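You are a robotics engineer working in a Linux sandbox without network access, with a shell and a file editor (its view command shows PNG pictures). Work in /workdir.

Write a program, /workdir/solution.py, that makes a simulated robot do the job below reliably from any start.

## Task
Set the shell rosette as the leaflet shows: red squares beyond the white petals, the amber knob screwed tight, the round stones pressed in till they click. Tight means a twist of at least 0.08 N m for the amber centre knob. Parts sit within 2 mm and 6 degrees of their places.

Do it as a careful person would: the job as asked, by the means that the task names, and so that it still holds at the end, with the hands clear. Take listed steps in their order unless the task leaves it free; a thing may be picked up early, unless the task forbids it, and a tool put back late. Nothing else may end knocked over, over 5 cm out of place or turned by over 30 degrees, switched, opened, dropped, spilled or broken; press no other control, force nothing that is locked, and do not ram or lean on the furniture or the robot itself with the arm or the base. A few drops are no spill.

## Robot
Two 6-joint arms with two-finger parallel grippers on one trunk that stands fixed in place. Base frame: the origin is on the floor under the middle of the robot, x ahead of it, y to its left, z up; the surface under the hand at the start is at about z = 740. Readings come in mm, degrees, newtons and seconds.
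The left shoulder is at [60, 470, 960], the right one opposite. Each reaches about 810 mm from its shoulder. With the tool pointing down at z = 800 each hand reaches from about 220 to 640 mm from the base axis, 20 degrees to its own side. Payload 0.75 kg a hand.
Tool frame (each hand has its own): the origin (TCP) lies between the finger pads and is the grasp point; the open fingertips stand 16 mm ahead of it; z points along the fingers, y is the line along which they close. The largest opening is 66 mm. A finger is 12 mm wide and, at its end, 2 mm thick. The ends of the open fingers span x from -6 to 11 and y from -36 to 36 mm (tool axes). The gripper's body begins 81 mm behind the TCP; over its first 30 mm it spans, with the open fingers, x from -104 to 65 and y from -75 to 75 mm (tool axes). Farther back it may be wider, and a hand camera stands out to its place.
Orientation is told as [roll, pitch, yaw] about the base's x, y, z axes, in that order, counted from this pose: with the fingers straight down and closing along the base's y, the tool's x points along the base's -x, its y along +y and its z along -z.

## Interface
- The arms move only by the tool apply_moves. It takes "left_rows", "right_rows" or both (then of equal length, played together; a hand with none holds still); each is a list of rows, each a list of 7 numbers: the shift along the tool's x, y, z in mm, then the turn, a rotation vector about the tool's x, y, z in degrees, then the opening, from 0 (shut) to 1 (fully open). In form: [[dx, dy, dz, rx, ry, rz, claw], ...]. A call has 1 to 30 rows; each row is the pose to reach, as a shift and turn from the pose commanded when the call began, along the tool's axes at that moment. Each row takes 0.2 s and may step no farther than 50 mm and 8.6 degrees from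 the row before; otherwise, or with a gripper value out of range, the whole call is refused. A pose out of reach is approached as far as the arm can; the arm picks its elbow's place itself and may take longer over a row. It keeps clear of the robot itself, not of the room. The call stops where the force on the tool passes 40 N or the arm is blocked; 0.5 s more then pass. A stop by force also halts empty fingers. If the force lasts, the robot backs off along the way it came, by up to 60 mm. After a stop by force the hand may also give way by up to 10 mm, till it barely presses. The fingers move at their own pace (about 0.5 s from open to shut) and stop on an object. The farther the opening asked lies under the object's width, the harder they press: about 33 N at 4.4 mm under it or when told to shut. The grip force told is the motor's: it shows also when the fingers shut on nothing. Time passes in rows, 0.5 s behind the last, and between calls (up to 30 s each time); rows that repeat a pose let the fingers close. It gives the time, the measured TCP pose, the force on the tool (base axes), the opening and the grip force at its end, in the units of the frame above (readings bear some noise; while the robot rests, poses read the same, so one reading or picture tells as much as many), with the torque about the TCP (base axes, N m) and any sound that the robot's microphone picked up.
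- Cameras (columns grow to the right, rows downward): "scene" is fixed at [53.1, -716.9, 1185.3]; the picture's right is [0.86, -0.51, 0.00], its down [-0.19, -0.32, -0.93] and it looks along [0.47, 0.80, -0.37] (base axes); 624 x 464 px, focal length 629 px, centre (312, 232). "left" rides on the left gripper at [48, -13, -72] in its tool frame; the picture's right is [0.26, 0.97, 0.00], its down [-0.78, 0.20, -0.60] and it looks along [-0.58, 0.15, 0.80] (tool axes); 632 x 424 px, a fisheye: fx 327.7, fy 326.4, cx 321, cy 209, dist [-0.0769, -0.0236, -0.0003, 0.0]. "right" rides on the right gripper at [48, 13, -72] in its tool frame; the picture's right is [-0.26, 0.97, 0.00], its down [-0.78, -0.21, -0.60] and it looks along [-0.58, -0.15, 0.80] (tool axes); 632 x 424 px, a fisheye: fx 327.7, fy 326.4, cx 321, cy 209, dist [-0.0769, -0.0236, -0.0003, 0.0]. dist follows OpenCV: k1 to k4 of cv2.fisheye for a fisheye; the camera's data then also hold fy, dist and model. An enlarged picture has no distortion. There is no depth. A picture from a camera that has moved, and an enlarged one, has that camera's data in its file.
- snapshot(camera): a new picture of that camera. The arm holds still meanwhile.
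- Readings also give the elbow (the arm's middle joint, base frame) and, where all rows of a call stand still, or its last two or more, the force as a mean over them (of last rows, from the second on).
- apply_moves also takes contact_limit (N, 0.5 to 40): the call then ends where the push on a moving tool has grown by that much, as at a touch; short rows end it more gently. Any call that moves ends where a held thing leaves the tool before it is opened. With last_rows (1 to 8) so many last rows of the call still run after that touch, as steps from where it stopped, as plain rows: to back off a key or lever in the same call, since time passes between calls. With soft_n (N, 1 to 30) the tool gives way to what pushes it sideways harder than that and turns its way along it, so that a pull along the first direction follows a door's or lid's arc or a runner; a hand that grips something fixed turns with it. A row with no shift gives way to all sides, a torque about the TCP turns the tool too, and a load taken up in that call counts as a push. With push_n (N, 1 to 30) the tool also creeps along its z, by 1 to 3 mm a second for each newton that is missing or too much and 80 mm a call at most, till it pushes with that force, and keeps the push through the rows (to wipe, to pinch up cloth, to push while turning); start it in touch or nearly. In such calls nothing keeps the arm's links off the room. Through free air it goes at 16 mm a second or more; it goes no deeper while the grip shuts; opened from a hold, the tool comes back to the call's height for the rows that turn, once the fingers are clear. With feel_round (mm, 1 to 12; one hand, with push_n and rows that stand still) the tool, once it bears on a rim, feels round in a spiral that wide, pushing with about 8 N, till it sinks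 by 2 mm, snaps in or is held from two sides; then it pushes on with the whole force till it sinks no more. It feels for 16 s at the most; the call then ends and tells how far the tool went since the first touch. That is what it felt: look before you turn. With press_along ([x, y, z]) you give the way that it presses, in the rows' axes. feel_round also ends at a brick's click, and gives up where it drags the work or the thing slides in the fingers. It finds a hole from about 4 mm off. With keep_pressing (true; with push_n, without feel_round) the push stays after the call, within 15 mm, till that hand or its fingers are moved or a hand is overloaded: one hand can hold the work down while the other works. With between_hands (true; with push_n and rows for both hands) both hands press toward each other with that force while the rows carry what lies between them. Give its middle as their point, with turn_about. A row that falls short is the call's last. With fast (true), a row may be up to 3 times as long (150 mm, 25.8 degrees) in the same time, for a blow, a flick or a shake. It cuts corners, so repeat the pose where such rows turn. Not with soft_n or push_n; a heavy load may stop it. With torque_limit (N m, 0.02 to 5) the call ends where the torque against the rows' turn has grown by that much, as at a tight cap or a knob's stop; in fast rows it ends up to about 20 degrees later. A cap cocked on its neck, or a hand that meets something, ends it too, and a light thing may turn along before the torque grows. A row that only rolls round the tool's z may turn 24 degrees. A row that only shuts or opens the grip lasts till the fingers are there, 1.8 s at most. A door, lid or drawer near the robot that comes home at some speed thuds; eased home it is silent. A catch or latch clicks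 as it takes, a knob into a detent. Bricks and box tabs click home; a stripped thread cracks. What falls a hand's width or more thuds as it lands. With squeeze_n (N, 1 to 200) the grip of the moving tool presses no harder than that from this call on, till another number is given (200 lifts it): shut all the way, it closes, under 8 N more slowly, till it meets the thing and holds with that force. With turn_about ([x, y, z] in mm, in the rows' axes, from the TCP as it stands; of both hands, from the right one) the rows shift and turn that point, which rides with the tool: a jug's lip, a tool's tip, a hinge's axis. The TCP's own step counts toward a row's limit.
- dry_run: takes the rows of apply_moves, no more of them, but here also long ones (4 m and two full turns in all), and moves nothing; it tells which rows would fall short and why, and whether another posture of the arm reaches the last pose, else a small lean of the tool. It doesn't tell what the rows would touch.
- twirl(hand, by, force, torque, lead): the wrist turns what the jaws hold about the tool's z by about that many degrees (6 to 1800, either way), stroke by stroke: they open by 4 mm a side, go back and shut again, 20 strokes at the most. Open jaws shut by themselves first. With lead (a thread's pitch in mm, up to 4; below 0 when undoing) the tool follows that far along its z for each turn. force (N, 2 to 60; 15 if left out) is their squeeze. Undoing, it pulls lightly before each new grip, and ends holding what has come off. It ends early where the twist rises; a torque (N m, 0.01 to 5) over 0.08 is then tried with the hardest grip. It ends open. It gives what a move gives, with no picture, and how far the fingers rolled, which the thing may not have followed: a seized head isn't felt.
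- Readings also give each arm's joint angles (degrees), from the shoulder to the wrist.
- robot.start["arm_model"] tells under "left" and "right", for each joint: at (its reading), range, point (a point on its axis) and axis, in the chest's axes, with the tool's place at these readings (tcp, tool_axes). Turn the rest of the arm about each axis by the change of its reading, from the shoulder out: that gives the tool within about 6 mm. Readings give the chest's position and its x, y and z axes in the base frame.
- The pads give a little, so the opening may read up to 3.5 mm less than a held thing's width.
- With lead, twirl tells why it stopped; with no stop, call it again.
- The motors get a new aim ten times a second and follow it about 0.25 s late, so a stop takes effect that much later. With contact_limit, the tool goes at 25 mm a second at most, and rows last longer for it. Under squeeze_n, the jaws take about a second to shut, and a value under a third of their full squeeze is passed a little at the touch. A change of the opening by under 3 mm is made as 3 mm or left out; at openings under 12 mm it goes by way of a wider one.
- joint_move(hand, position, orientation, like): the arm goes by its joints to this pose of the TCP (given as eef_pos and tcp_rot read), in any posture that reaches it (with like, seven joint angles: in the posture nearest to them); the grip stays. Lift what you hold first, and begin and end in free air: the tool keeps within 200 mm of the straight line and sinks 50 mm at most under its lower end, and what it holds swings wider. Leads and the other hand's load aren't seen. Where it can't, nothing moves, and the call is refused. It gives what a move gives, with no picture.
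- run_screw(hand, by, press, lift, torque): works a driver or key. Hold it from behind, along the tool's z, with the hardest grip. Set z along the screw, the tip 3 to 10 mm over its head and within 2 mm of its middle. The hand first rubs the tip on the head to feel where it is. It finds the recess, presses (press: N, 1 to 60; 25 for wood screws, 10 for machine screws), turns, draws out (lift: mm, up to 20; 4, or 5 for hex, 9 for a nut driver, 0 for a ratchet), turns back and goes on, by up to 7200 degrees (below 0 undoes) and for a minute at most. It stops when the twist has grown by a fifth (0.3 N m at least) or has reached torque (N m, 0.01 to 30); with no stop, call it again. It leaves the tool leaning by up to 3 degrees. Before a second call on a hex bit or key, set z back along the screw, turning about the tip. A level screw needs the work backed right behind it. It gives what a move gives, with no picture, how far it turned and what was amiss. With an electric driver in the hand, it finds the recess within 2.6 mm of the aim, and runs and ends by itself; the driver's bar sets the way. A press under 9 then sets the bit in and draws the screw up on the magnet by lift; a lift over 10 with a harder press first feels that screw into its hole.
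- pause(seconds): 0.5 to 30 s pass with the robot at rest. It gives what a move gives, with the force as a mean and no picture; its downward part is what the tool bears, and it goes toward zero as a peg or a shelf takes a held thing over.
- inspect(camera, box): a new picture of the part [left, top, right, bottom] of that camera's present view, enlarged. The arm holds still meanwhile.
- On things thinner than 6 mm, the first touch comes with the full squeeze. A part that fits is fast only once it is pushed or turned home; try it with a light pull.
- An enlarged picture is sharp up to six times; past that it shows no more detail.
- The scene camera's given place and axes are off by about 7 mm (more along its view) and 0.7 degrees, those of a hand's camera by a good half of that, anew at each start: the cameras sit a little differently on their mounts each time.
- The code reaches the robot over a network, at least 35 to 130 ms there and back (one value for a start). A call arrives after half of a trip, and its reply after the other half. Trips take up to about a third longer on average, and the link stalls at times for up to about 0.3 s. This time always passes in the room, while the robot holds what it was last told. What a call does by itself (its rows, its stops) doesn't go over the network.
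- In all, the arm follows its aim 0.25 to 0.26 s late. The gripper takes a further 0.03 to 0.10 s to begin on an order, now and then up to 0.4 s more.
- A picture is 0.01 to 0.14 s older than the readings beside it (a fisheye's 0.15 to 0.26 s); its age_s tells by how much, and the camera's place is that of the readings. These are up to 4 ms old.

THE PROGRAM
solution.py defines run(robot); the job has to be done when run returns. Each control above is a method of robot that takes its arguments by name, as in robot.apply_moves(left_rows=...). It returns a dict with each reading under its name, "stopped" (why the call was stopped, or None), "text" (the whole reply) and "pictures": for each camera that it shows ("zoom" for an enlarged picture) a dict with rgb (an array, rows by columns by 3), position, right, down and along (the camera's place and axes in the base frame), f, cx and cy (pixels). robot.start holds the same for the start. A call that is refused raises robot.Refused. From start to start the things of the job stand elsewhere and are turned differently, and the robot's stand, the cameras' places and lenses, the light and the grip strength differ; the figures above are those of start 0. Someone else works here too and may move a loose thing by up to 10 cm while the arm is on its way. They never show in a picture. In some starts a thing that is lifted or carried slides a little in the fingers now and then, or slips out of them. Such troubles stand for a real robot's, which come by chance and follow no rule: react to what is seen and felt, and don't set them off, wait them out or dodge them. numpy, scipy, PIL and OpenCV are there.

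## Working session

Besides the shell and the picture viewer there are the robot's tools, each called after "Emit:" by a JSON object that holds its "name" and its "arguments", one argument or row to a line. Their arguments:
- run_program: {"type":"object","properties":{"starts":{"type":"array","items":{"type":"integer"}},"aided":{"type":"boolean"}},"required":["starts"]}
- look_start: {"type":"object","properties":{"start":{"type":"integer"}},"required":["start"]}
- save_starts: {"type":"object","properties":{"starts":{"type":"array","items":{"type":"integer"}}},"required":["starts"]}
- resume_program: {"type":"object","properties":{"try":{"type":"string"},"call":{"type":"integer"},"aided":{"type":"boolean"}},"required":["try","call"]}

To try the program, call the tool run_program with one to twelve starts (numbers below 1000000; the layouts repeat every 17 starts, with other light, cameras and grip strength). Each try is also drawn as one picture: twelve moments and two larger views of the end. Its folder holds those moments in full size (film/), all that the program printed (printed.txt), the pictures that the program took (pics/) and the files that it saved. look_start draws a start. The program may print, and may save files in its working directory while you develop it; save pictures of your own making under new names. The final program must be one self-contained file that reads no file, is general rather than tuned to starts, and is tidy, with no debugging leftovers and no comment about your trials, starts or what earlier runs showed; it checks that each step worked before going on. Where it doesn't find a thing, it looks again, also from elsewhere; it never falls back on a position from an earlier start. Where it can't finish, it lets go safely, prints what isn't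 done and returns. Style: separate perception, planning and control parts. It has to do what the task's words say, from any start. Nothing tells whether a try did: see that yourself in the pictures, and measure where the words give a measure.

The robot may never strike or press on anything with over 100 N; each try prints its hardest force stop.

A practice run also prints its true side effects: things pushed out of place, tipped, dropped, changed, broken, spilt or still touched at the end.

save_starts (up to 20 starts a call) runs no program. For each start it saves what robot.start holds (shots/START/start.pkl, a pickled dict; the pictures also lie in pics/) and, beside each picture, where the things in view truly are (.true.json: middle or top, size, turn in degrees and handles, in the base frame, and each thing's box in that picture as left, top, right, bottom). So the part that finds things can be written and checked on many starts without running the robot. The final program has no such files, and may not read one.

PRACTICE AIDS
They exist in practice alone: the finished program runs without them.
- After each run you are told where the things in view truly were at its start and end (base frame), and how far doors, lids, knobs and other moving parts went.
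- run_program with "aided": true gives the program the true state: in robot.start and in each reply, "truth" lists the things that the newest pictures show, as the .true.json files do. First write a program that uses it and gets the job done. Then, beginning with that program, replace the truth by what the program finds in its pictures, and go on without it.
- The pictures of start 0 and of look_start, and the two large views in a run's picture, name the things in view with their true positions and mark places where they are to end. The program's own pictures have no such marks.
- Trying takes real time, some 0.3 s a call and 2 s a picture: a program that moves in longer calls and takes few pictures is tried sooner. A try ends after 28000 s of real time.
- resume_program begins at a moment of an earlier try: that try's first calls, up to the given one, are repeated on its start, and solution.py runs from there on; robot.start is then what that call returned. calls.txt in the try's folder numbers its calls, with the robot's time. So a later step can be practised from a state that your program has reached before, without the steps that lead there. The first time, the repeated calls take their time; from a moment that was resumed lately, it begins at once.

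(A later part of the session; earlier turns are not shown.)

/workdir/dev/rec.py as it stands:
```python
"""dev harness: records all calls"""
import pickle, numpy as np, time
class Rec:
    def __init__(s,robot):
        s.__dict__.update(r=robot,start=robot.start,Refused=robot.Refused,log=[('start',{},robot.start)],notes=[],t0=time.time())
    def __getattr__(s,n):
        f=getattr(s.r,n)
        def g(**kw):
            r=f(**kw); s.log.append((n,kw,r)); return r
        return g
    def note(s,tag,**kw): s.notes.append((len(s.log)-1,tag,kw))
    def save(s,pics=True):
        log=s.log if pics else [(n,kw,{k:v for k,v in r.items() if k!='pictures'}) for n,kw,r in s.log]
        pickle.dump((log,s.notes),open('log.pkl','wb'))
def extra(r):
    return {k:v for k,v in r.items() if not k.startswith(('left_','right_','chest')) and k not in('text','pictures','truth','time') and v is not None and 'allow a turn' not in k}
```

```bash
cd /workdir; wc -l src/*.py dev/*.py; cat solution.py; cat dev/harness.py
```

```text
   148 src/a_geometry.py
   147 src/b_models.py
   201 src/c_plaque.py
   333 src/d_parts.py
   375 src/e_planning.py
   226 src/f_control.py
   236 src/g_scout.py
   252 src/h_hands.py
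   163 src/i_job.py
    38 dev/base.py
    16 dev/cal1.py
    40 dev/cal2.py
    29 dev/fitfinger.py
    55 dev/fitparts.py
    90 dev/fitplaque.py
     7 dev/full.py
    46 dev/harness.py
    32 dev/kin.py
    29 dev/load.py
    11 dev/mont.py
    89 dev/p1.py
     8 dev/pics.py
    16 dev/rec.py
    17 dev/tjoint.py
    14 dev/tloc.py
    29 dev/tplan.py
    16 dev/vis0.py
    66 dev/x1.py
  2729 total
import sys; sys.path[:0]=['/workdir/src','/workdir/dev']
from harness import *
import i_job
def run(robot):
    r=wrap(robot); t=time.time()
    try: i_job.run(r)
    finally: r.save(); print('real',round(time.time()-t))
"""dev harness: tracing, checkpoints and resuming"""
import sys,builtins,os,copy; sys.path[:0]=['/workdir/src','/workdir/dev']
from rec import *
np.set_printoptions(precision=1,suppress=True,linewidth=170)
CUR={}
def fmt(x):
    if isinstance(x,(float,np.floating)): return f'{x:.2f}'
    if isinstance(x,(list,np.ndarray)):
        try: return '['+' '.join(f'{v:.1f}' for v in np.ravel(x))+']'
        except Exception: return str(x)
    return str(x)
def trace(*a):
    r=CUR.get('robot'); line=f"{r.base+len(r.log)-1:4d} "+' '.join(fmt(x) for x in a)
    with open('trace.txt','a') as f: f.write(line+'\n')
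    r.note('trace',line=line)
builtins.trace=trace
def wrap(robot,base=0):
    r=Rec(robot); r.base=base; CUR['robot']=r; return r
class _P(pickle.Pickler):
    def persistent_id(s,o):
        n=type(o).__name__
        return ('shape',o.name) if n=='Shape' else ('link',) if n=='Link' else None
def checkpoint(scout,**more):
    r=CUR['robot']; n=r.base+len(r.log)-1; link=scout.arms[0].link
    for a in scout.arms: a.last_read=(None,None)
    os.makedirs('ck',exist_ok=True)
    if not os.path.exists('ck/start.pkl'): pickle.dump(CUR.get('start',r.start),open('ck/start.pkl','wb'))
    lens=[a.lens for a in scout.arms]
    for a in scout.arms: a.lens=None
    _P(open(f'ck/{n}.pkl','wb')).dump(dict(n=n,scout=scout,state={k:v for k,v in link.state.items() if k!='pictures'},more=more))
    for a,l in zip(scout.arms,lens): a.lens=l
    r.note('cal',errors=[a.errors for a in scout.arms],mat=[a.mat for a in scout.arms],plaque=scout.bench.plaque)
builtins.checkpoint=checkpoint
def unpack(run,n,link,M):
    class U(pickle.Unpickler):
        def persistent_load(s,i): return link if i[0]=='link' else next(v for v in M['SHAPES'].values() if v.name==i[1])
        def find_class(s,m,name): return M[name] if name in M and m[1]=='_' else super().find_class(m,name)
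    c=U(open(f'/workdir/runs/{run}/ck/{n}.pkl','rb')).load(); start=pickle.load(open(f'/workdir/runs/{run}/ck/start.pkl','rb'))
    for a in c['scout'].arms: a.lens=start['pictures'][a.name]
    link.state=c['state']; return c,start
def restore(robot,run,n,M):
    r=wrap(robot,n); job=M['Job'].__new__(M['Job']); link=M['Link'](r); c,start=unpack(run,n,link,M)
    r.start=CUR['start']=start; r.log[0]=('start',{},start)
    if 'left_eef_pos' in robot.start: link.state=robot.start
    S=c['scout']; job.scout,job.arms,job.bench,job.hands,job.done=S,S.arms,S.bench,M['Hands'](S),False
    return r,job
```

```bash
cd /workdir; cat src/a_geometry.py src/b_models.py
```

```text
"""Sets the shell rosette: knob, petals, round stones and squares, in the leaflet's order.

Lengths are in mm and angles in degrees; poses are 4 x 4 matrices in the base frame.
"""
import itertools

import cv2
import numpy as np
from scipy import ndimage, optimize

# ======================================================================================
# Geometry
# ======================================================================================

EX, EY, EZ = np.eye(3)
DOWN = np.diag([-1.0, 1.0, -1.0])
CUBE = np.array(list(itertools.product((-1, 1), repeat=3)))


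def rot(vector):
    """Rotation matrix of a rotation vector."""
    return cv2.Rodrigues(np.radians(np.asarray(vector, float)))[0]


def rotvec(matrix):
    return np.degrees(cv2.Rodrigues(np.ascontiguousarray(matrix[:3, :3]))[0].ravel())


def about(axis, angle):
    """Rotation matrices about the coordinate axis 0, 1 or 2, for one angle or many."""
    angle = np.radians(angle)
    i, j = (axis + 1) % 3, (axis + 2) % 3
    matrix = np.zeros(np.shape(angle) + (3, 3))
    matrix[..., axis, axis] = 1
    matrix[..., i, i] = matrix[..., j, j] = np.cos(angle)
    matrix[..., j, i] = np.sin(angle)
    matrix[..., i, j] = -matrix[..., j, i]
    return matrix


def frame(rotation=np.eye(3), place=(0, 0, 0)):
    shape = np.broadcast_shapes(np.shape(rotation)[:-2], np.shape(place)[:-1])
    pose = np.zeros(shape + (4, 4))
    pose[..., :3, :3], pose[..., :3, 3], pose[..., 3, 3] = rotation, place, 1
    return pose


def inv(pose):
    back = np.swapaxes(pose[..., :3, :3], -1, -2)
    return frame(back, -(back @ pose[..., :3, 3:])[..., 0])


def put(pose, points):
    return np.asarray(points) @ pose[:3, :3].T + pose[:3, 3]


def shifted(pose, shift):
    return frame(pose[..., :3, :3], pose[..., :3, 3] + shift)


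def nudged(pose, change):
    """The pose shifted by change[:3] and turned about its own origin by change[3:]."""
    return frame(rot(change[3:6]) @ pose[:3, :3], pose[:3, 3] + change[:3])


def offset(pose, goal):
    """The change that nudges the pose to the goal."""
    return np.r_[goal[:3, 3] - pose[:3, 3], rotvec(goal[:3, :3] @ pose[:3, :3].T)]


def norm(vector):
    return np.linalg.norm(vector, axis=-1)


def unit(vector):
    return vector / (norm(vector)[..., None] + 1e-12)


def heading(vector):
    return np.degrees(np.arctan2(vector[..., 1], vector[..., 0]))


def angle_between(a, b):
    return np.degrees(np.arccos(np.clip((unit(a) * unit(b)).sum(-1), -1, 1)))


def wrapped(angle, period=360):
    return (angle + period / 2) % period - period / 2


def grid(*axes):
    """All combinations of the given values, one array for each axis."""
    return [values.ravel() for values in np.meshgrid(*axes, indexing="ij")]


class Kinematics:
    """Waist, shoulder, elbow, forearm roll, wrist pitch and wrist roll of one arm."""

    LOW = np.array([-170, -95, 8, -165, 12, -168.0])
    HIGH = np.array([170, 66, 165, 165, 121, 168.0])
    FLANGE = about(1, -90) @ DOWN

    def __init__(self, model, chest):
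        points = np.array(model["point"]) + chest
        upper = points[3] - points[1]
        self.shoulder = points[1]
        self.upper, self.fore = norm(upper), norm(points[5] - points[3])
        self.hand = norm(np.array(model["tcp"]) + chest - points[5])
        self.crank = np.degrees(np.arctan2(norm(upper[:2]), upper[2])) - model["at"][1]

    def links(self, joints):
        """Elbow, wrist and the forearm's axes."""
        q = np.moveaxis(np.asarray(joints), -1, 0)
        waist = about(2, q[0])
        elbow = self.shoulder + self.upper * (waist @ about(1, q[1] + self.crank))[..., 2]
        forearm = waist @ about(1, q[1] + q[2] - 90)
        return elbow, elbow + self.fore * forearm[..., 0], forearm

    def pose(self, joints):
        q = np.moveaxis(np.asarray(joints), -1, 0)
        _, wrist, forearm = self.links(joints)
        axes = forearm @ about(0, q[3]) @ about(1, q[4]) @ about(0, q[5]) @ self.FLANGE
        return frame(axes, wrist + self.hand * axes[..., 2])

    def joints(self, pose):
        wrist = pose[..., :3, 3] - self.hand * pose[..., :3, 2] - self.shoulder
        span = np.clip(norm(wrist), 60, self.upper + self.fore - 0.01)
        slope = np.arctan2(norm(wrist[..., :2]), wrist[..., 2])
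        lift, drop = (np.arccos((a * a + span * span - b * b) / (2 * a * span))
                      for a, b in ((self.upper, self.fore), (self.fore, self.upper)))
        waist, shoulder = heading(wrist), np.degrees(slope - lift) - self.crank
        pitch = np.degrees(slope + drop)
        forearm = about(2, waist) @ about(1, pitch - 90)
        m = np.swapaxes(forearm, -1, -2) @ pose[..., :3, :3] @ self.FLANGE.T
        hand = np.degrees([np.arctan2(m[..., 1, 0], -m[..., 2, 0]),
                           np.arccos(np.clip(m[..., 0, 0], -1, 1)),
                           np.arctan2(m[..., 0, 1], m[..., 0, 2])])
        return np.stack([waist, shoulder, pitch - shoulder, *hand], -1)

    def slopes(self, joints, point=np.zeros(3)):
        """How a point of the tool shifts and turns for a degree of each joint, one column each."""
        here, *moved = self.pose(joints + 0.01 * np.eye(7, 6, -1)) @ frame(place=point)
        return np.array([offset(here, pose) for pose in moved]).T / 0.01

    def slack(self, joints):
        """How far the joints are from their nearest limit; negative when out of reach."""
        room = np.minimum(joints - self.LOW, self.HIGH - joints).min(-1)
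        return np.minimum(room, joints[..., 2] - self.crank - 16)
from a_geometry import *
# ======================================================================================
# The kit: shapes of the plaque and of the parts
# ======================================================================================

TABLE_Z, MAT_Z, RIM_Z = 740.0, 750.0, 775.0
RIM_HEIGHT, STUD_HEIGHT, PLAQUE_RADIUS, KNOB_WIDTH = 5.0, 9.0, 105.0, 27.84
LEAFLET_HALF, LEAFLET_HEIGHT, LEAFLET_SLOPE = 210.0, 280.0, 70.0
ROUND_ORBIT, SQUARE_ORBIT = 76.0, 82.0
PETAL_RIM = [18.229, 43.967, 4.489, -1.246, -0.202, 0.361, -0.084, -0.075, 0.095, -0.012,
             -0.034, 0.027, -0.007, -0.015]


def supported(support, phi):
    """Points and normals of a convex outline in given directions, from its support function's series."""
    order = np.arange(len(support))
    normals = np.c_[np.cos(phi), np.sin(phi), 0 * phi]
    reach = np.cos(np.outer(phi, order)) @ support
    slide = -(np.sin(np.outer(phi, order)) * order) @ support
    return normals * reach[:, None] + np.cross(EZ, normals) * slide[:, None], normals


def outline(support, count):
    """The same at evenly spaced places."""
    phi = np.linspace(0, 2 * np.pi, 361)
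    length = np.r_[0, np.cumsum(norm(np.diff(supported(support, phi)[0], axis=0)))]
    return supported(support, np.interp(np.linspace(0, length[-1], count, endpoint=False), length, phi))


def rim_edges():
    """Points and normals on the outer top edges of the 18 settings, in the plaque's frame."""
    normals = np.repeat(about(2, 45 + 90 * np.arange(4))[..., 0], 6, 0)
    along = np.tile(np.linspace(-7.5, 7.5, 6), 4)[:, None] * np.cross(EZ, normals)
    shapes = [(30, *outline([12.96, ROUND_ORBIT], 28)), (0, *outline(PETAL_RIM, 40)),
              (0, SQUARE_ORBIT * EX + 11.49 * normals + along, normals)]
    turned = [[values @ about(2, first + 60 * k).T for values in shape]
              for first, *shape in shapes for k in range(6)]
    return [np.vstack(values) for values in zip(*turned)]


RIM, RIM_NORMALS = rim_edges()


def lofted(ring, layers, middle=0.0):
    """Corners of a body made of copies of one ring; a layer is a height, an inset and a scale."""
    points, normals = ring
    return np.vstack([(points - inset * normals - middle * EX) * scale + [middle, 0, height]
                      for height, inset, scale in layers])


def domed(bevel, wall, top, fullness, cap=1.0):
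    """Layers of a bevelled wall with a dome on it."""
    dome = np.radians([8, 22, 38, 54, 70, 85])
    return [(0, bevel, 1), (bevel, 0, 1), (wall, 0, 1),
            *zip(wall + (top - wall) * np.sin(dome), 0 * dome, cap * np.cos(dome) ** fullness)]


def square_ring(half, corner):
    normals = about(2, np.add.outer(90 * np.arange(4), [0, 30, 60, 90]).ravel())[..., 0]
    centres = np.repeat(about(2, 45 + 90 * np.arange(4))[..., 0], 4, 0) * (half - corner) * 2 ** 0.5
    return centres + corner * normals, normals


def petal_ring():
    phi = np.r_[np.arange(0, 91, 11.25), np.arange(96.5, 123, 6.5), 132, 146, 162]
    return supported(np.r_[PETAL_RIM[0] - 2.55, 0, PETAL_RIM[2:]], np.radians(np.r_[phi, 180, -phi[:0:-1]]))


class Shape:
    """A kind of part: a convex body standing on the origin, its symmetry and the ways it can rest."""

    def __init__(self, name, corners, folds, waist, flanks):
        self.name, self.corners, self.folds, self.waist = name, corners, folds, waist
        self.height = corners[:, 2].max()
        self.middle = np.array([0, 0, 0.45 * self.height])
        self.radius = norm(corners - self.middle).max()
        turn, slope = grid(np.arange(0, 360, 15), [-30, 0, 30, 60])
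        self.normals = np.vstack([(about(2, turn) @ about(1, -slope))[..., 0], EZ, -EZ])
        self.levels = (self.normals @ corners.T).max(1)
        self.twins = frame(about(2, np.arange(folds) * 360 / folds))
        self.rests = np.array([self.resting(axes) for axes in
                               [np.eye(3), about(1, 180), *about(1, 90) @ about(2, -np.array(flanks))]])

    def resting(self, axes):
        """The pose with these axes that touches the level of the origin, with its middle above it."""
        return frame(axes, np.r_[-(axes @ self.middle)[:2], -(self.corners @ axes[2]).min()])

    def distance(self, points):
        """About how far points in the part's frame lie outside it."""
        return (points @ self.normals.T - self.levels).max(-1)

    def lean(self, pose):
        """By how much a pose leans against the nearest way of resting."""
        ups = self.rests[:, 2, :3] @ self.twins[:, :3, :3]
        return angle_between(ups, pose[2, :3]).min()

    def upheld(self, pose):
        """The pose of a round part turned about its own axis till its y is level; others unchanged."""
        return pose @ frame(about(2, heading(pose[2, :3]))) if self.folds > 4 else pose

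    def apart(self, pose, other):
        """How far the part's surface lies apart in two poses."""
        return self.distance(put(inv(pose) @ other, self.corners)).max()


STONE = domed(1.2, 10.7, 15, 0.7)
PETAL = Shape("petal", lofted(petal_ring(), STONE, -1), 1, 6.5, [-103, 103])
ROUND = Shape("round stone", lofted(outline([10.47], 32), STONE), 24, 6.5, [0])
SQUARE = Shape("square", lofted(square_ring(8.95, 2), STONE), 4, 6.5, [0])
KNOB = Shape("knob", lofted(outline([KNOB_WIDTH / 2], 32), domed(1.8, 19.3, 29.2, 1, 0.915)), 24, 11, [0])
SHAPES = {"amber": KNOB, "white": PETAL, "pink": PETAL, "teal": ROUND, "red": SQUARE, "blue": SQUARE}


def seats(colour):
    """Poses in the plaque's frame that the parts of one colour are to end in."""
    shape = SHAPES[colour]
    orbit = {PETAL: PETAL_RIM[1], ROUND: ROUND_ORBIT, SQUARE: SQUARE_ORBIT, KNOB: 0}[shape]
    turns = {"amber": [0], "white": [0, 120, 240], "pink": [60, 180, 300], "teal": range(30, 360, 60),
             "red": [0, 120, 240], "blue": [60, 180, 300]}[colour]
    return frame(about(2, np.array(turns))) @ frame(about(2, 45 * (shape is SQUARE)), [orbit, 0, -RIM_HEIGHT])


def section(z, x_low, x_high, y_low, y_high):
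    return np.array([[x, y, z] for x in (x_low, x_high) for y in (y_low, y_high)], float)


FULL_GAP, TIP = 66.0, np.array([3.5, 0, 16])
# One finger in the tool's frame, with y counted outward from half the opening.
FINGER_END = np.vstack([section(16, -1.46, 8.46, -0.16, 1.82), section(-20, -15.3, 17.4, 3.86, 3.86),
                        section(-20, -12, 14.9, 19.3, 19.3)])
FINGER_PIECES = [np.vstack([section(16.3, -1.9, 8.9, -0.5, 2.3), section(-28, -19, 20, 4.4, 24)]),
                 np.vstack([section(-28, -19, 20, 4.4, 24), section(-48, -25, 25, 5, 38)]),
                 np.vstack([section(-48, -25, 25, 5, 38), section(-72, -25, 25, 5, 38)])]
FINGER_POINTS = np.array([[np.interp(z, [-48, 16], x), np.interp(z, [-48, 16], y), z]
                          for z in (16, 11, 4, -6, -22, -48)
                          for x in ([-25, -1.5], [0, 3.5], [25, 8.5]) for y in ([6, -0.2], [35, 1.9])])
HAND_POINTS = np.vstack([np.transpose(grid([-30, 35], [-75, -38, 0, 38, 75], [-81])),
                         np.transpose(grid([38, 66], [-28, 0, 28], [-60, -90])),
                         np.transpose(grid([-104, -70], [-25, 0, 25], [-81])),
                         np.transpose(grid([-115, 45], [-35, 35], [-125])),
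                         np.transpose(grid([-40, 40], [-40, 40], [-210]))])


def hand_points(gap):
    """Points all over the hand, in the tool's frame; those of the fingers come first."""
    finger = FINGER_POINTS + EY * gap / 2
    return np.vstack([finger, finger * [1, -1, 1], HAND_POINTS])
```

```bash
cd /workdir; cat src/c_plaque.py
```

```text
from b_models import *
# ======================================================================================
# Perception: pictures, the plaque, and the calibration of the arms against it
# ======================================================================================


def sample(image, pixels):
    """The image's values at an array of pixel places."""
    places = pixels.reshape(-1, pixels.shape[-2], 2).astype(np.float32)
    values = cv2.remap(image, places, None, cv2.INTER_LINEAR, borderMode=cv2.BORDER_REPLICATE)
    return values.reshape(pixels.shape[:-1] + image.shape[2:])


def tint(rgb, mat):
    """Red and blue against green, and brightness, all as logarithms relative to the mat's colour."""
    level = np.log((rgb + 10) / (mat + 10))
    return level[..., 0] - level[..., 1], level[..., 2] - level[..., 1], level[..., 1]


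def camera_pose(picture):
    """The pose that the robot's readings give a picture's camera."""
    left, _, right = np.linalg.svd(np.array([picture[key] for key in ("right", "down", "along")]).T)
    return frame(left @ right, picture["position"])


class View:
    """An undistorted picture from a hand camera, with the arm's readings at that moment."""

    def __init__(self, picture, arm):
        self.rgb = picture["rgb"].astype(np.float32)
        self.focal, self.centre = picture["f"], np.array([picture["cx"], picture["cy"]])
        self.size = np.array(self.rgb.shape[1::-1])
        self.arm, self.gap = arm, arm.gap()
        self.read = arm.kinematics.joints(camera_pose(picture) @ inv(arm.mount))
        self.refresh()

    def refresh(self):
        """Takes over what is now known of the arm: its errors, and the mat's colour in its camera."""
        arm = self.arm
        self.tool = arm.pose_at(self.read + arm.errors[:6])
        self.pose = self.tool @ arm.eye
        self.fingers = self.mask(put(inv(arm.eye), (piece + EY * self.gap / 2) * [1, side, 1])
                                 for side in (-1, 1) for piece in FINGER_PIECES)
        self.mat = arm.mat
        if self.mat is not None:
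            colours = self.rgb[::8, ::8].reshape(-1, 3)
            red, blue, light = tint(colours, self.mat)
            plain = (np.hypot(red, blue) < 0.06) & (np.abs(light) < 0.5)
            if plain.mean() > 0.1:
                self.mat = np.median(colours[plain], 0)

    def mask(self, bodies):
        """What convex bodies, given by their corners in the camera's frame, cover of the picture."""
        mask = np.zeros(self.rgb.shape[:2], np.uint8)
        for corners in bodies:
            cv2.fillConvexPoly(mask, cv2.convexHull(np.clip(self.pixels(corners), -2e4, 2e4).astype(np.int32)), 255)
        return mask

    def behind_fingers(self, pixels):
        return sample(self.fingers, pixels) > 0

    def pixels(self, local):
        """Pixel places of points given in the camera's frame."""
        return self.centre + self.focal * local[..., :2] / np.maximum(local[..., 2:], 1e-3)

    def project(self, points):
        return self.pixels(put(inv(self.pose), points))

    def rays(self, pixels):
        local = np.concatenate([(pixels - self.centre) / self.focal, np.ones_like(pixels[..., :1])], -1)
        return unit(local @ self.pose[:3, :3].T)

    def on_level(self, pixels, height):
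        """Where the pixels' rays meet a level plane."""
        rays = self.rays(pixels)
        return self.pose[:3, 3] + rays * (height - self.pose[2, 3]) / np.minimum(rays[..., 2:], -1e-3)

    def shows(self, pixels, margin=2):
        return ((pixels > margin) & (pixels < self.size - 1 - margin)).all(-1)

    def colours_at(self, points):
        """The colours of base frame points; not a number where they aren't well seen."""
        local = put(inv(self.pose), points)
        pixels = self.pixels(local)
        seen = self.shows(pixels) & ~self.behind_fingers(pixels) & (local[..., 2] > 30)
        seen &= self.pose[2, 3] - points[..., 2] > 0.45 * norm(local)
        return np.where(seen[..., None], sample(self.rgb, pixels), np.nan)


def goldness(view):
    gold = np.clip(view.rgb[..., 1] - 0.5 * view.rgb[..., 2], 0, None) + 20
    return cv2.GaussianBlur(gold, (0, 0), 0.7)


def search_plaque(view, guess, reach, turns, scales):
    """Rough pose of the plaque in the camera's frame, by matching the rims' pattern near a guess."""
    span = np.arange(-110 - reach, 110 + reach, 0.5)
    x, y = np.meshgrid(span, span)
    pixels = view.pixels(put(guess, np.stack([x, y, 0 * x], -1)))
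    disc = cv2.getStructuringElement(cv2.MORPH_ELLIPSE, (15, 15))
    ridges = cv2.morphologyEx(sample(np.log(goldness(view)), pixels), cv2.MORPH_TOPHAT, disc)
    ridges = (np.clip(ridges, 0, 0.6) * view.shows(pixels) * ~view.behind_fingers(pixels)).astype(np.float32)
    ridges = cv2.resize(ridges, None, fx=0.5, fy=0.5, interpolation=cv2.INTER_AREA)
    ridges = cv2.GaussianBlur(ridges, (0, 0), 1.3) - cv2.GaussianBlur(ridges, (0, 0), 6)
    middle, best = RIM - 0.8 * RIM_NORMALS, (-np.inf, None)
    for turn, scale in itertools.product(turns, scales):
        pattern = scale * middle @ about(2, turn).T
        stencil = np.zeros((220, 220), np.float32)
        stencil[tuple(np.round(pattern[:, 1::-1] + 110).astype(int).T)] = 1
        _, score, _, place = cv2.minMaxLoc(cv2.matchTemplate(ridges, stencil, cv2.TM_CCORR))
        if score > best[0]:
            best = score, pattern + np.r_[np.array(place) - reach + 0.25, 0], turn, np.array(place) - reach
    local = put(guess, best[1])
    seen = view.shows(view.pixels(local)) & (local[:, 2] > 20)
    if seen.sum() < 30:
        return None
    camera, rays = inv(guess @ frame(about(2, best[2]), np.r_[best[3], 0])), unit(local[seen])

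    def misses(change):
        points = put(inv(nudged(camera, change)), middle[seen])
        return np.r_[np.cross(points, rays).ravel(), 2 * change[3:5]]

    return inv(nudged(camera, optimize.least_squares(misses, np.zeros(6)).x))


def edge_peaks(slopes, steps):
    """Place and height of the highest value in each row, and whether it lies inside the row."""
    rows, peak = np.arange(len(slopes)), slopes[:, 1:-1].argmax(1) + 1
    before, top, after = (slopes[rows, peak + k] for k in (-1, 0, 1))
    fine = np.clip(0.5 * (before - after) / np.minimum(before - 2 * top + after, -1e-6), -1, 1)
    return steps[peak] + fine * (steps[1] - steps[0]), top, (peak > 1) & (peak < len(steps) - 2)


def trace_plaque(view, guess, covers=(), ranges=(4, 3, 2.2, 1.6, 1.2, 1.0)):
    """Exact pose of the plaque in the camera's frame from the rims' edges, or None.

    Covers are the corners, in the camera's frame, of bodies that may hide some of the rims.
    """
    gold, camera, hidden = goldness(view), inv(guess), view.fingers | view.mask(covers)
    for reach in ranges:
        steps = np.linspace(-reach, reach, 41)
        pitch = steps[1] - steps[0]
        local = put(inv(camera), RIM[:, None] + RIM_NORMALS[:, None] * steps[:, None])
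        pixels = view.pixels(local)
        seen = view.shows(pixels).all(1) & (local[:, 0, 2] > 20) & ~sample(hidden, pixels[:, 10:31]).any(1)
        values = sample(gold, pixels)
        slopes = -ndimage.gaussian_filter1d(values, max(1, 0.25 / pitch), axis=1, order=1) / pitch
        place, height, inside = edge_peaks(slopes, steps)
        found = seen & inside & (height > 0.2 * values.mean(1))
        if found.sum() < 25:
            return None
        points, normals = RIM[found], RIM_NORMALS[found]
        rays = put(inv(camera), points + normals * place[found, None])

        def misses(change):
            moved = nudged(camera, change)
            turned = rays @ moved[:3, :3].T
            hits = moved[:3, 3] - turned * (moved[2, 3] / turned[:, 2:])
            return np.r_[((hits - points) * normals).sum(1), 0.01 * change]

        fit = optimize.least_squares(misses, np.zeros(6), loss="cauchy", f_scale=reach / 6, max_nfev=12)
        camera = nudged(camera, fit.x)
    agreeing = (np.abs(fit.fun[:-6]) < max(0.3, 0.6 * camera[2, 3] / view.focal)).sum()
    return inv(camera) if agreeing > max(60, 0.45 * seen.sum()) else None


def flat_pose(pose, height):
    """The pose laid level at a height."""
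    return frame(about(2, heading(pose[:3, 0])), np.r_[pose[:2, 3], height])


def calibrate(arms, sightings):
    """Fits each arm's joint errors, camera mount and stand; gives the median misfit.

    A sighting is an arm, its joint readings and the plaque's pose as its camera saw it. The plaque
    lies level, and sightings close in time agree about it unless it was moved between them. Edges
    of the fingertips, where an arm has seen them, tie its camera to its tool.
    """
    spread = np.r_[1.5, 0.5, 0.5, 4, 1.5, 3, 4, 4, 6, 0.5, 0.5, 0.5, 1, 1, 2]
    owners = np.array([arms.index(sighting[0]) for sighting in sightings])
    readings, seen = (np.array([sighting[k] for sighting in sightings]) for k in (1, 2))

    def misses(values):
        plaques, rows = np.zeros_like(seen), [0.3 * values / np.tile(spread, len(arms))]
        for k, (arm, errors) in enumerate(zip(arms, values.reshape(len(arms), -1))):
            eye, own = nudged(arm.mount, errors[6:12]), owners == k
            tools = shifted(arm.kinematics.pose(readings[own] + errors[:6]), errors[12:])
            plaques[own] = tools @ eye @ seen[own]
            points, normals = arm.finger_edges
            rows.append(0.6 * (put(inv(eye), points) * normals).sum(1))
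        rows += [plaques[:, 2, 3] - RIM_Z, 150 * plaques[:, :2, 2]]
        for lag in (1, 2, 3):
            rows.append((plaques[lag:] - plaques[:-lag])[:, :2, ::3] * [80, 0.5])
        return np.concatenate([row.ravel() for row in rows])

    values = np.concatenate([arm.errors for arm in arms])
    for softness in (6, 2, 0.6):
        values = optimize.least_squares(misses, values, loss="cauchy", f_scale=softness, max_nfev=15).x
    for arm, errors in zip(arms, values.reshape(len(arms), -1)):
        arm.errors = errors
    return np.median(np.abs(misses(values)[len(values):]))
```

```bash
cd /workdir; cat src/d_parts.py
```

```text
from c_plaque import *
# ======================================================================================
# Perception: the parts, by their colours and their outlines
# ======================================================================================

TINTS = {"white": (-0.07, 0.16), "pink": (0.34, 0.27), "red": (0.93, 0.08),
         "blue": (-0.34, 0.77), "teal": (-0.77, 0.16), "amber": (0.2, -0.8)}
WIDE_REACHES = (4, 2.5, 1.6, 1.0, 0.7, 0.7)
RESTING, LOOSE = np.diag([0, 0, 1, 4, 4, 0]), np.diag([0.003] * 3 + [1e-4] * 3)


def ramp(values, low, high):
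    return np.clip((values - low) / (high - low), 0, 1)


def likeness(rgb, mat, colour):
    """How surely each pixel has the colour of a part, from 0 to 1."""
    red, blue, light = tint(rgb, mat)
    if colour == "white":
        return ramp(light, 0.1, 0.35) * ramp(blue, 0.02, 0.1) * ramp(-np.abs(red + 0.06), -0.2, -0.12)
    a, b = TINTS[colour]
    along, across = (red * a + blue * b) / (a * a + b * b), (blue * a - red * b) / (a * a + b * b)
    spread = 0.75 if colour == "amber" else 0.4
    return (ramp(along, 0.35, 0.6) * ramp(spread - np.abs(across) / np.maximum(along, 0.1), -0.1, 0.1)
            * ramp(light + np.maximum(red, blue), -1.2, -0.8))


def silhouette(view, points, count):
    """Evenly spaced places on the outline of a convex body: its points, their pixels, the normals."""
    pixels = view.project(points)
    ring = cv2.convexHull(pixels.astype(np.float32), returnPoints=False)[:, 0]
    after = np.roll(ring, -1)
    sides = pixels[after] - pixels[ring]
    ends = np.cumsum(norm(sides))
    stations = (np.arange(count) + 0.5) * ends[-1] / count
    side = np.searchsorted(ends, stations)
    share = 1 - ((ends[side] - stations) / norm(sides[side]))[:, None]
    places = points[ring[side]] * (1 - share) + points[after[side]] * share
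    return places, view.project(places), unit(sides[side][:, ::-1] * [1, -1])


def tangent_planes(view, pixels, normals):
    """Outward normals of the planes through the camera and lines in its picture."""
    local = np.c_[normals * view.focal, -(normals * (pixels - view.centre)).sum(1)]
    return unit(local) @ view.pose[:3, :3].T


def trace_edges(view, points, colour, reach, count=64, floor=0):
    """Looks for the sharp edge of a body within reach of where its outline is expected.

    Gives the outline's points, the planes that the edges lie in, and how clear each edge is
    (below zero where it is hidden, or lower than the floor).
    """
    places, pixels, normals = silhouette(view, points, count)
    scale = view.focal / max(put(inv(view.pose), places)[:, 2].mean(), 30)
    pitch = max(0.7, reach * scale / 24)
    half = int(np.ceil((reach * scale + 4) / pitch))
    steps = np.arange(-half, half + 1) * pitch
    lines = pixels[:, None] + normals[:, None] * steps[:, None]
    beside = normals[:, None, ::-1] * [1, -1] * max(1.0, 0.15 * scale)
    colours = np.mean([sample(view.rgb, lines + k * beside) for k in (-2, -1, 0, 1, 2)], 0)
    slopes = norm(ndimage.gaussian_filter1d(np.log(colours + 30), max(1, 1.0 / pitch), axis=1, order=1))
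    slopes = np.sqrt(slopes / pitch + 1e-6)
    if colour:
        alike = likeness(colours, view.mat, colour) * pitch / scale
        beyond = np.cumsum(alike[:, ::-1], 1)[:, ::-1]
        slopes = slopes * np.exp(-np.maximum(beyond - 1.5 / scale, 0) / 0.8)
    place, height, inside = edge_peaks(slopes * np.exp(-0.35 * (steps / steps[-1]) ** 2), steps)
    clear = ramp(height, 0.06, 0.14) * inside
    core = lines[:, np.abs(steps) <= 0.7 * scale + 2]
    hidden = ~view.shows(core).all(1) | (places[:, 2] < floor)
    if colour:
        hidden |= view.behind_fingers(core).any(1)
        hidden |= view.behind_fingers((pixels + normals * place[:, None])[:, None])[:, 0]
    return places, tangent_planes(view, pixels + normals * place[:, None], normals), np.where(hidden, -1, clear)


def align(poses, terms, prior, softness):
    """One robust step that brings a body's points onto their planes; gives its poses and the misses.

    Each picture has a term and a pose. As a camera's place is never quite right, the further poses
    may shift a little against the first one. The prior is a pose and a stiffness about it.
    """
    points, normals, levels, weights = (np.concatenate(values) for values in zip(*terms))
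    owners = np.repeat(np.arange(len(terms)), [len(term[0]) for term in terms])
    misses = (points * normals).sum(1) - levels
    slopes = np.hstack([normals, np.radians(np.cross(points - poses[owners, :3, 3], normals)),
                        *(normals * (owners == k)[:, None] for k in range(1, len(terms)))])
    slips = (poses[1:, :3, 3] - poses[0, :3, 3]).ravel()
    stiffness = np.diag(np.r_[[1e-3] * 3, [2e-4] * 3, [0.3] * len(slips)])
    stiffness[:6, :6] += prior[1]
    pull, change = np.r_[prior[1] @ offset(poses[0], prior[0]), -0.3 * slips], np.zeros(len(stiffness))
    for _ in range(4):
        trust = np.maximum(weights, 0) / (1 + ((misses + slopes @ change) / softness) ** 2)
        change = np.linalg.solve(slopes.T * trust @ slopes + stiffness, pull - slopes.T @ (trust * misses))
    change /= max(1, np.abs(change).max() / 25)
    places = poses[:, :3, 3] + change[:3] + np.r_[0, 0, 0, change[6:]].reshape(-1, 3)
    return frame(rot(change[3:6]) @ poses[:, :3, :3], places), misses + slopes @ change


def fit_edges(views, corners, colour, pose, prior, reaches=(2.5, 1.6, 1.0, 0.7, 0.7), floor=0):
    """Refines a part's pose on its edges; also gives the share of its outline that agrees."""
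    poses = np.array([pose] * len(views))
    for reach in reaches:
        terms = []
        for view, pose in zip(views, poses):
            places, normals, clear = trace_edges(view, put(pose, corners), colour, reach, floor=floor)
            terms.append((places, normals, normals @ view.pose[:3, 3], clear))
        poses, misses = align(poses, terms, prior, reach / 4)
    clear = np.concatenate([term[3] for term in terms])
    agreeing = (np.maximum(clear, 0) * np.exp(-(misses / 0.2) ** 2)).sum()
    return poses[0], agreeing / max((clear >= 0).sum(), 24 * len(views))


def colour_patch(view, colour, place, radius):
    """The outline in pixels of the patch of a colour that lies nearest to a place, or None."""
    middle = view.project(place)
    span = radius * view.focal / max(put(inv(view.pose), place)[2], 20)
    stride = max(1, int(span / 80))
    axes = [np.arange(max(0, int(m - span)), min(size, int(m + span)), stride) for m, size in zip(middle, view.size)]
    if min(map(len, axes)) < 5:
        return None
    pixels = np.stack(np.meshgrid(*axes), -1)
    mask = (likeness(sample(view.rgb, pixels), view.mat, colour) > 0.4) & ~view.behind_fingers(pixels)
    grain = max(2, int(span / stride / radius * (4 if colour == "amber" else 1)))
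    mask = cv2.morphologyEx(mask.astype(np.uint8), cv2.MORPH_CLOSE, np.ones((3, 3), np.uint8))
    mask = ndimage.binary_opening(ndimage.binary_fill_holes(mask), np.ones((grain, grain)))
    labels, count = ndimage.label(mask)
    patches = [pixels[labels == k + 1] for k in range(count)]
    patches = [p for p in patches if len(p) * (stride * radius / span) ** 2 > 50]
    if not patches:
        return None
    return cv2.convexHull(min(patches, key=lambda p: norm(p.mean(0) - middle)).astype(np.float32))[:, 0]


def patch_planes(views, colour, place, radius):
    """Planes that touch a part's colour patches from all round, and how far the part must reach each."""
    normals, found = about(2, np.arange(0, 360, 11.25))[:, :2, 0], []
    for view in views:
        patch = colour_patch(view, colour, place, radius)
        if patch is None:
            return None
        pixels = patch[(normals @ patch.T).argmax(1)]
        outside = pixels[:, None] + normals[:, None] * np.array([2, 5, 9])[:, None]
        free = view.shows(outside).all(1) & ~view.behind_fingers(outside).any(1)
        planes = tangent_planes(view, pixels, normals)
        found.append((planes, planes @ view.pose[:3, 3] + 0.3, free * (0.15 if colour == "white" else 0.5)))
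    return [np.concatenate(values) for values in zip(*found)]


def fit_patches(planes, corners, pose, prior, rounds=7):
    """Rough pose of a part from the planes round its colour patches, and the mean misfit."""
    normals, levels, snug = planes
    for _ in range(rounds):
        placed = put(pose, corners)
        points = placed[(normals @ placed.T).argmax(1)]
        weights = np.where((points * normals).sum(1) < levels, 1, snug)
        (pose,), misses = align(pose[None], [(points, normals, levels, weights)], prior, 1.5)
    return pose, np.mean(weights * np.log1p(misses ** 2))


def best_fits(views, planes, shape, colour, starts, stiffness, count):
    """Edge fits from those of the starting poses that go best with the colour patches."""
    rough = [(*fit_patches(planes, shape.corners, start, (start, stiffness)), start) for start in starts]
    tried, fits = [], []
    for pose, _, start in sorted(rough, key=lambda fit: fit[1]):
        if len(tried) < count and all(shape.apart(pose, other) > 1.5 for other in tried):
            tried.append(pose)
            fits.append(fit_edges(views, shape.corners, colour, pose, (start, stiffness), WIDE_REACHES))
    return fits


def sole_evidence(view, shape, pose):
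    """From -1 to 1: whether the crisp rim of the flat sole shows where this pose would have it."""
    sight = view.pose[:3, 3] - pose[:3, 3]
    if unit(sight) @ pose[:3, 2] > -0.3 or shape is KNOB:
        return 0
    places, pixels, normals = silhouette(view, put(pose, shape.corners[shape.corners[:, 2] == 0]), 240)
    lines = pixels[:, None] + normals[:, None] * np.linspace(-1.2, 1.2, 49)[:, None] * view.focal / norm(sight)
    colours = ndimage.uniform_filter1d(np.log(sample(view.rgb, lines) + 30), 10, axis=0, mode="wrap")
    fine, coarse = (ndimage.gaussian_filter1d(colours, width, axis=1, order=1) for width in (1.5, 4.5))
    facing = (unit(places - pose[:3, 3]) - pose[:3, 2]) @ unit(sight)
    crisp = norm(fine - coarse)[facing > min(0.7, np.median(facing)), 16:33].max(1)
    return 2 * ramp(np.percentile(crisp, 30), 0.005, 0.015) - 1


def locate_part(views, colour, place, levels):
    """The pose of a loose part, the share of its outline that agrees, and its lead over other attitudes.

    It may rest in any of its ways on one of the given levels, or lean on something.
    """
    shape, fits, starts = SHAPES[colour], [], []
    planes = patch_planes(views, colour, place, 35)
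    if planes is None:
        return None, 0, 0
    for level, (way, rest) in itertools.product(levels, enumerate(shape.rests)):
        turns = np.arange(0, 360 / shape.folds if way < 2 else 360, 30 if shape is SQUARE and way < 2 else 45)
        starts += [frame(about(2, turns), np.r_[place[:2], level]) @ rest]
        fits += best_fits(views, planes, shape, colour, starts[-1], RESTING, 3)
    if max(share for _, share in fits) < 0.75:
        leaning = best_fits(views, planes, shape, colour, np.vstack(starts[:len(shape.rests)]), LOOSE, 8)
        fits += [(pose, share - 0.1) for pose, share in leaning if shape.lean(pose) > 7 or not levels]
    scores = np.array([share + 0.15 * np.mean([sole_evidence(view, shape, pose) for view in views])
                       for pose, share in fits])
    pose, share = fits[scores.argmax()]
    rivals = [angle_between(other[2, :3], shape.twins[:, :3, :3] @ pose[2, :3]).min() > 20 for other, _ in fits]
    return shape.upheld(pose), share, scores.max() - scores[rivals].max(initial=0)


def refit_part(view, colour, guess, stiffness, floor=0):
    """The pose of a part that should lie near a guess, and the share of its outline that agrees."""
    shape, prior = SHAPES[colour], (guess, stiffness)
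    fits = [fit_edges([view], shape.corners, colour, guess, prior, floor=floor)]
    planes = patch_planes([view], colour, put(guess, shape.middle), 30)
    if planes is None:
        return guess, 0
    if fits[0][1] < 0.65:
        rough = fit_patches(planes, shape.corners, guess, prior)[0]
        fits += [fit_edges([view], shape.corners, colour, start, prior, WIDE_REACHES, floor) for start in (guess, rough)]
    return max(fits, key=lambda fit: fit[1])


def shows_colour(view, colour, pose):
    """Whether a part's colour shows on most of its top, were it at this pose."""
    shape = SHAPES[colour]
    colours = view.colours_at(put(pose, shape.corners[shape.corners[:, 2] > shape.height - 1.5]))
    return np.mean(likeness(np.nan_to_num(colours), view.mat, colour) > 0.4) > 0.4


def sits_well(view, colour, seat):
    """Whether a stone lies level and square in its setting."""
    shape = SHAPES[colour]
    pose, share = refit_part(view, colour, seat, np.diag([0.1, 0.1, 0.1, 0.02, 0.02, 0.02]), seat[2, 3] + 6.5)
    change = offset(seat, pose)
    trace("seat", colour, change, share)
    return (share > 0.3 and norm(change[:2]) < 1.6 and change[2] < 2.8 and norm(change[3:5]) < 5
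            and (shape is ROUND or abs(change[5]) < 5))


def knob_height(view, plaque):
    """How high over the plaque's face the knob stands on the stud; None if it doesn't."""
    guesses = [plaque @ frame(place=(height - RIM_HEIGHT) * EZ) for height in (1, 5.5)]
    stiffness = np.diag([0.3, 0.3, 0.01, 1, 1, 4])
    pose, share = max((refit_part(view, "amber", guess, stiffness, plaque[2, 3]) for guess in guesses), key=lambda fit: fit[1])
    place = (inv(plaque) @ pose)[:3, 3] + RIM_HEIGHT * EZ
    trace("knob", place, share)
    return place[2] if share > 0.3 and norm(place[:2]) < 2.5 else None


def finger_edges(view):
    """Points on the fingertips' outlines, and the planes in the camera's frame that they are seen in."""
    shift = np.zeros(3)
    for reach in (3, 1.5, 0.8):
        fingers = [(FINGER_END + EY * view.gap / 2) * [1, side, 1] + shift for side in (-1, 1)]
        traces = [trace_edges(view, put(view.tool, finger), None, reach, 90) for finger in fingers]
        places, normals, clear = (np.concatenate(values) for values in zip(*traces))
        points = put(inv(view.tool), places) - shift
        found = (clear > 0.5) & (points[:, 2] > -5)
        term = places[found], normals[found], normals[found] @ view.pose[:3, 3], clear[found]
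        rigid = view.tool, np.diag([0.05] * 3 + [1e3] * 3)
        shift = shift + (inv(view.tool) @ align(view.tool[None], [term], rigid, reach / 4)[0])[0, :3, 3]
    return points[found], normals[found] @ view.pose[:3, :3]


def mat_colour(views, plaque):
    """The colour of the mat, from a ring round the near side of the plaque."""
    radius, angle = grid([120, 130, 140], np.arange(80, 280, 5))
    ring = plaque[:3, 3] * [1, 1, 0] + MAT_Z * EZ + radius[:, None] * about(2, angle)[..., 0]
    colours = np.vstack([view.colours_at(ring) for view in views])
    colours = colours[colours[:, 0] > 1.2 * colours[:, 2]]
    return np.median(colours, 0)


def chart(views):
    """The table from above: a grid of places, and the median tint that the views give each."""
    x, y = np.meshgrid(np.arange(150, 950, 2.0), np.arange(-560, 560, 2.0), indexing="ij")
    places = np.stack([x, y, np.full_like(x, MAT_Z)], -1)
    tints = np.sort([np.stack(tint(view.colours_at(places), view.mat), -1).astype(np.float16) for view in views], 0)
    middle = (~np.isnan(tints)).sum(0, keepdims=True) // 2
    return places, np.nan_to_num(np.take_along_axis(tints, middle, 0)[0].astype(np.float32), nan=-1)


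def find_mat(places, tints, plaque):
    """The mat's pose and half sizes: the patch of its colour that the plaque lies on."""
    plain = (norm(tints[..., :2]) < 0.09) & (np.abs(tints[..., 2]) < 0.6)
    distance = norm(places[..., :2] - plaque[:2, 3])
    labels, _ = ndimage.label(ndimage.binary_opening(plain & (distance > PLAQUE_RADIUS), np.ones((9, 9))))
    near = np.bincount(labels[(labels > 0) & (distance < 170)]).argmax()
    middle, size, turn = cv2.minAreaRect(places[labels == near][:, :2].astype(np.float32))
    quarter = round(turn / 90)
    return frame(about(2, turn - 90 * quarter), np.r_[middle, MAT_Z]), np.roll(size, quarter) / 2 + 1


def find_leaflet(places, tints, mat, half):
    """Pose and half width of the leaflet's foot: the first step up in brightness behind the mat."""
    depth = put(inv(mat), places)[..., 0] - half[0]
    light = ndimage.uniform_filter(tints[..., 2], 3)
    rise = np.roll(light, -2, 0) - np.roll(light, 3, 0)
    steps = (rise > 0.22) & (np.roll(light, -2, 0) > -0.1) & (depth > 20) & (depth < 200) & (np.roll(light, 4, 0) > -0.9)
    columns = np.flatnonzero(steps.any(0))
    feet = places[steps.argmax(0)[columns], columns]
    best = np.zeros(len(feet), bool)
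    for a, b in itertools.combinations(feet[::6], 2):
        if abs(b[0] - a[0]) < 0.4 * abs(b[1] - a[1]):
            best = max(best, np.abs(np.cross(feet - a, unit(b - a))[:, 2]) < 4, key=np.sum)
    line = max(np.split(feet[best], np.flatnonzero(np.diff(feet[best, 1]) > 25) + 1), key=len)
    if len(line) < 80:
        return mat @ frame(place=[half[0] + 35, 0, TABLE_Z - MAT_Z]), half[1]
    slope, start = np.polyfit(line[:, 1], line[:, 0], 1)
    middle, seen = (line[0, 1] + line[-1, 1]) / 2, np.ptp(line[:, 1]) / 2
    pose = frame(about(2, -np.degrees(np.arctan(slope))), [start + slope * middle - 5, middle, TABLE_Z])
    return pose, max(seen, 2 * LEAFLET_HALF - seen)


def spot_parts(view, plaque):
    """Colour, rough place and worth of every patch in a picture that could be a part."""
    spots = []
    for colour in TINTS:
        mask = (likeness(cv2.blur(view.rgb, (2, 2)), view.mat, colour) > 0.45) & (view.fingers == 0)
        mask = cv2.morphologyEx(mask.astype(np.uint8), cv2.MORPH_CLOSE, np.ones((3, 3), np.uint8))
        grain = int(max(2, (6 if colour == "amber" else 3) * view.focal / (view.pose[2, 3] - MAT_Z) / 1.2))
        mask = cv2.morphologyEx(mask, cv2.MORPH_OPEN, np.ones((grain, grain), np.uint8))
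        _, _, boxes, middles = cv2.connectedComponentsWithStats(mask)
        for box, middle in zip(boxes[1:], middles[1:]):
            place = view.on_level(middle, RIM_Z + SHAPES[colour].middle[2] - 2)
            if norm((place - plaque[:3, 3])[:2]) > PLAQUE_RADIUS:
                place = view.on_level(middle, MAT_Z + SHAPES[colour].middle[2] + 1)
            local, ray = put(inv(view.pose), place), view.rays(middle)
            area = box[4] * (local[2] / view.focal) ** 2 * local[2] / norm(local)
            least, most = (300, 1800) if colour == "amber" else (130, 1500)
            if least < area < most and -ray[2] > 0.4 and box[4] > 0.3 * box[2] * box[3]:
                spots.append((colour, place, ray[2] ** 4 * min(area / least, 2.5)))
    return spots
```

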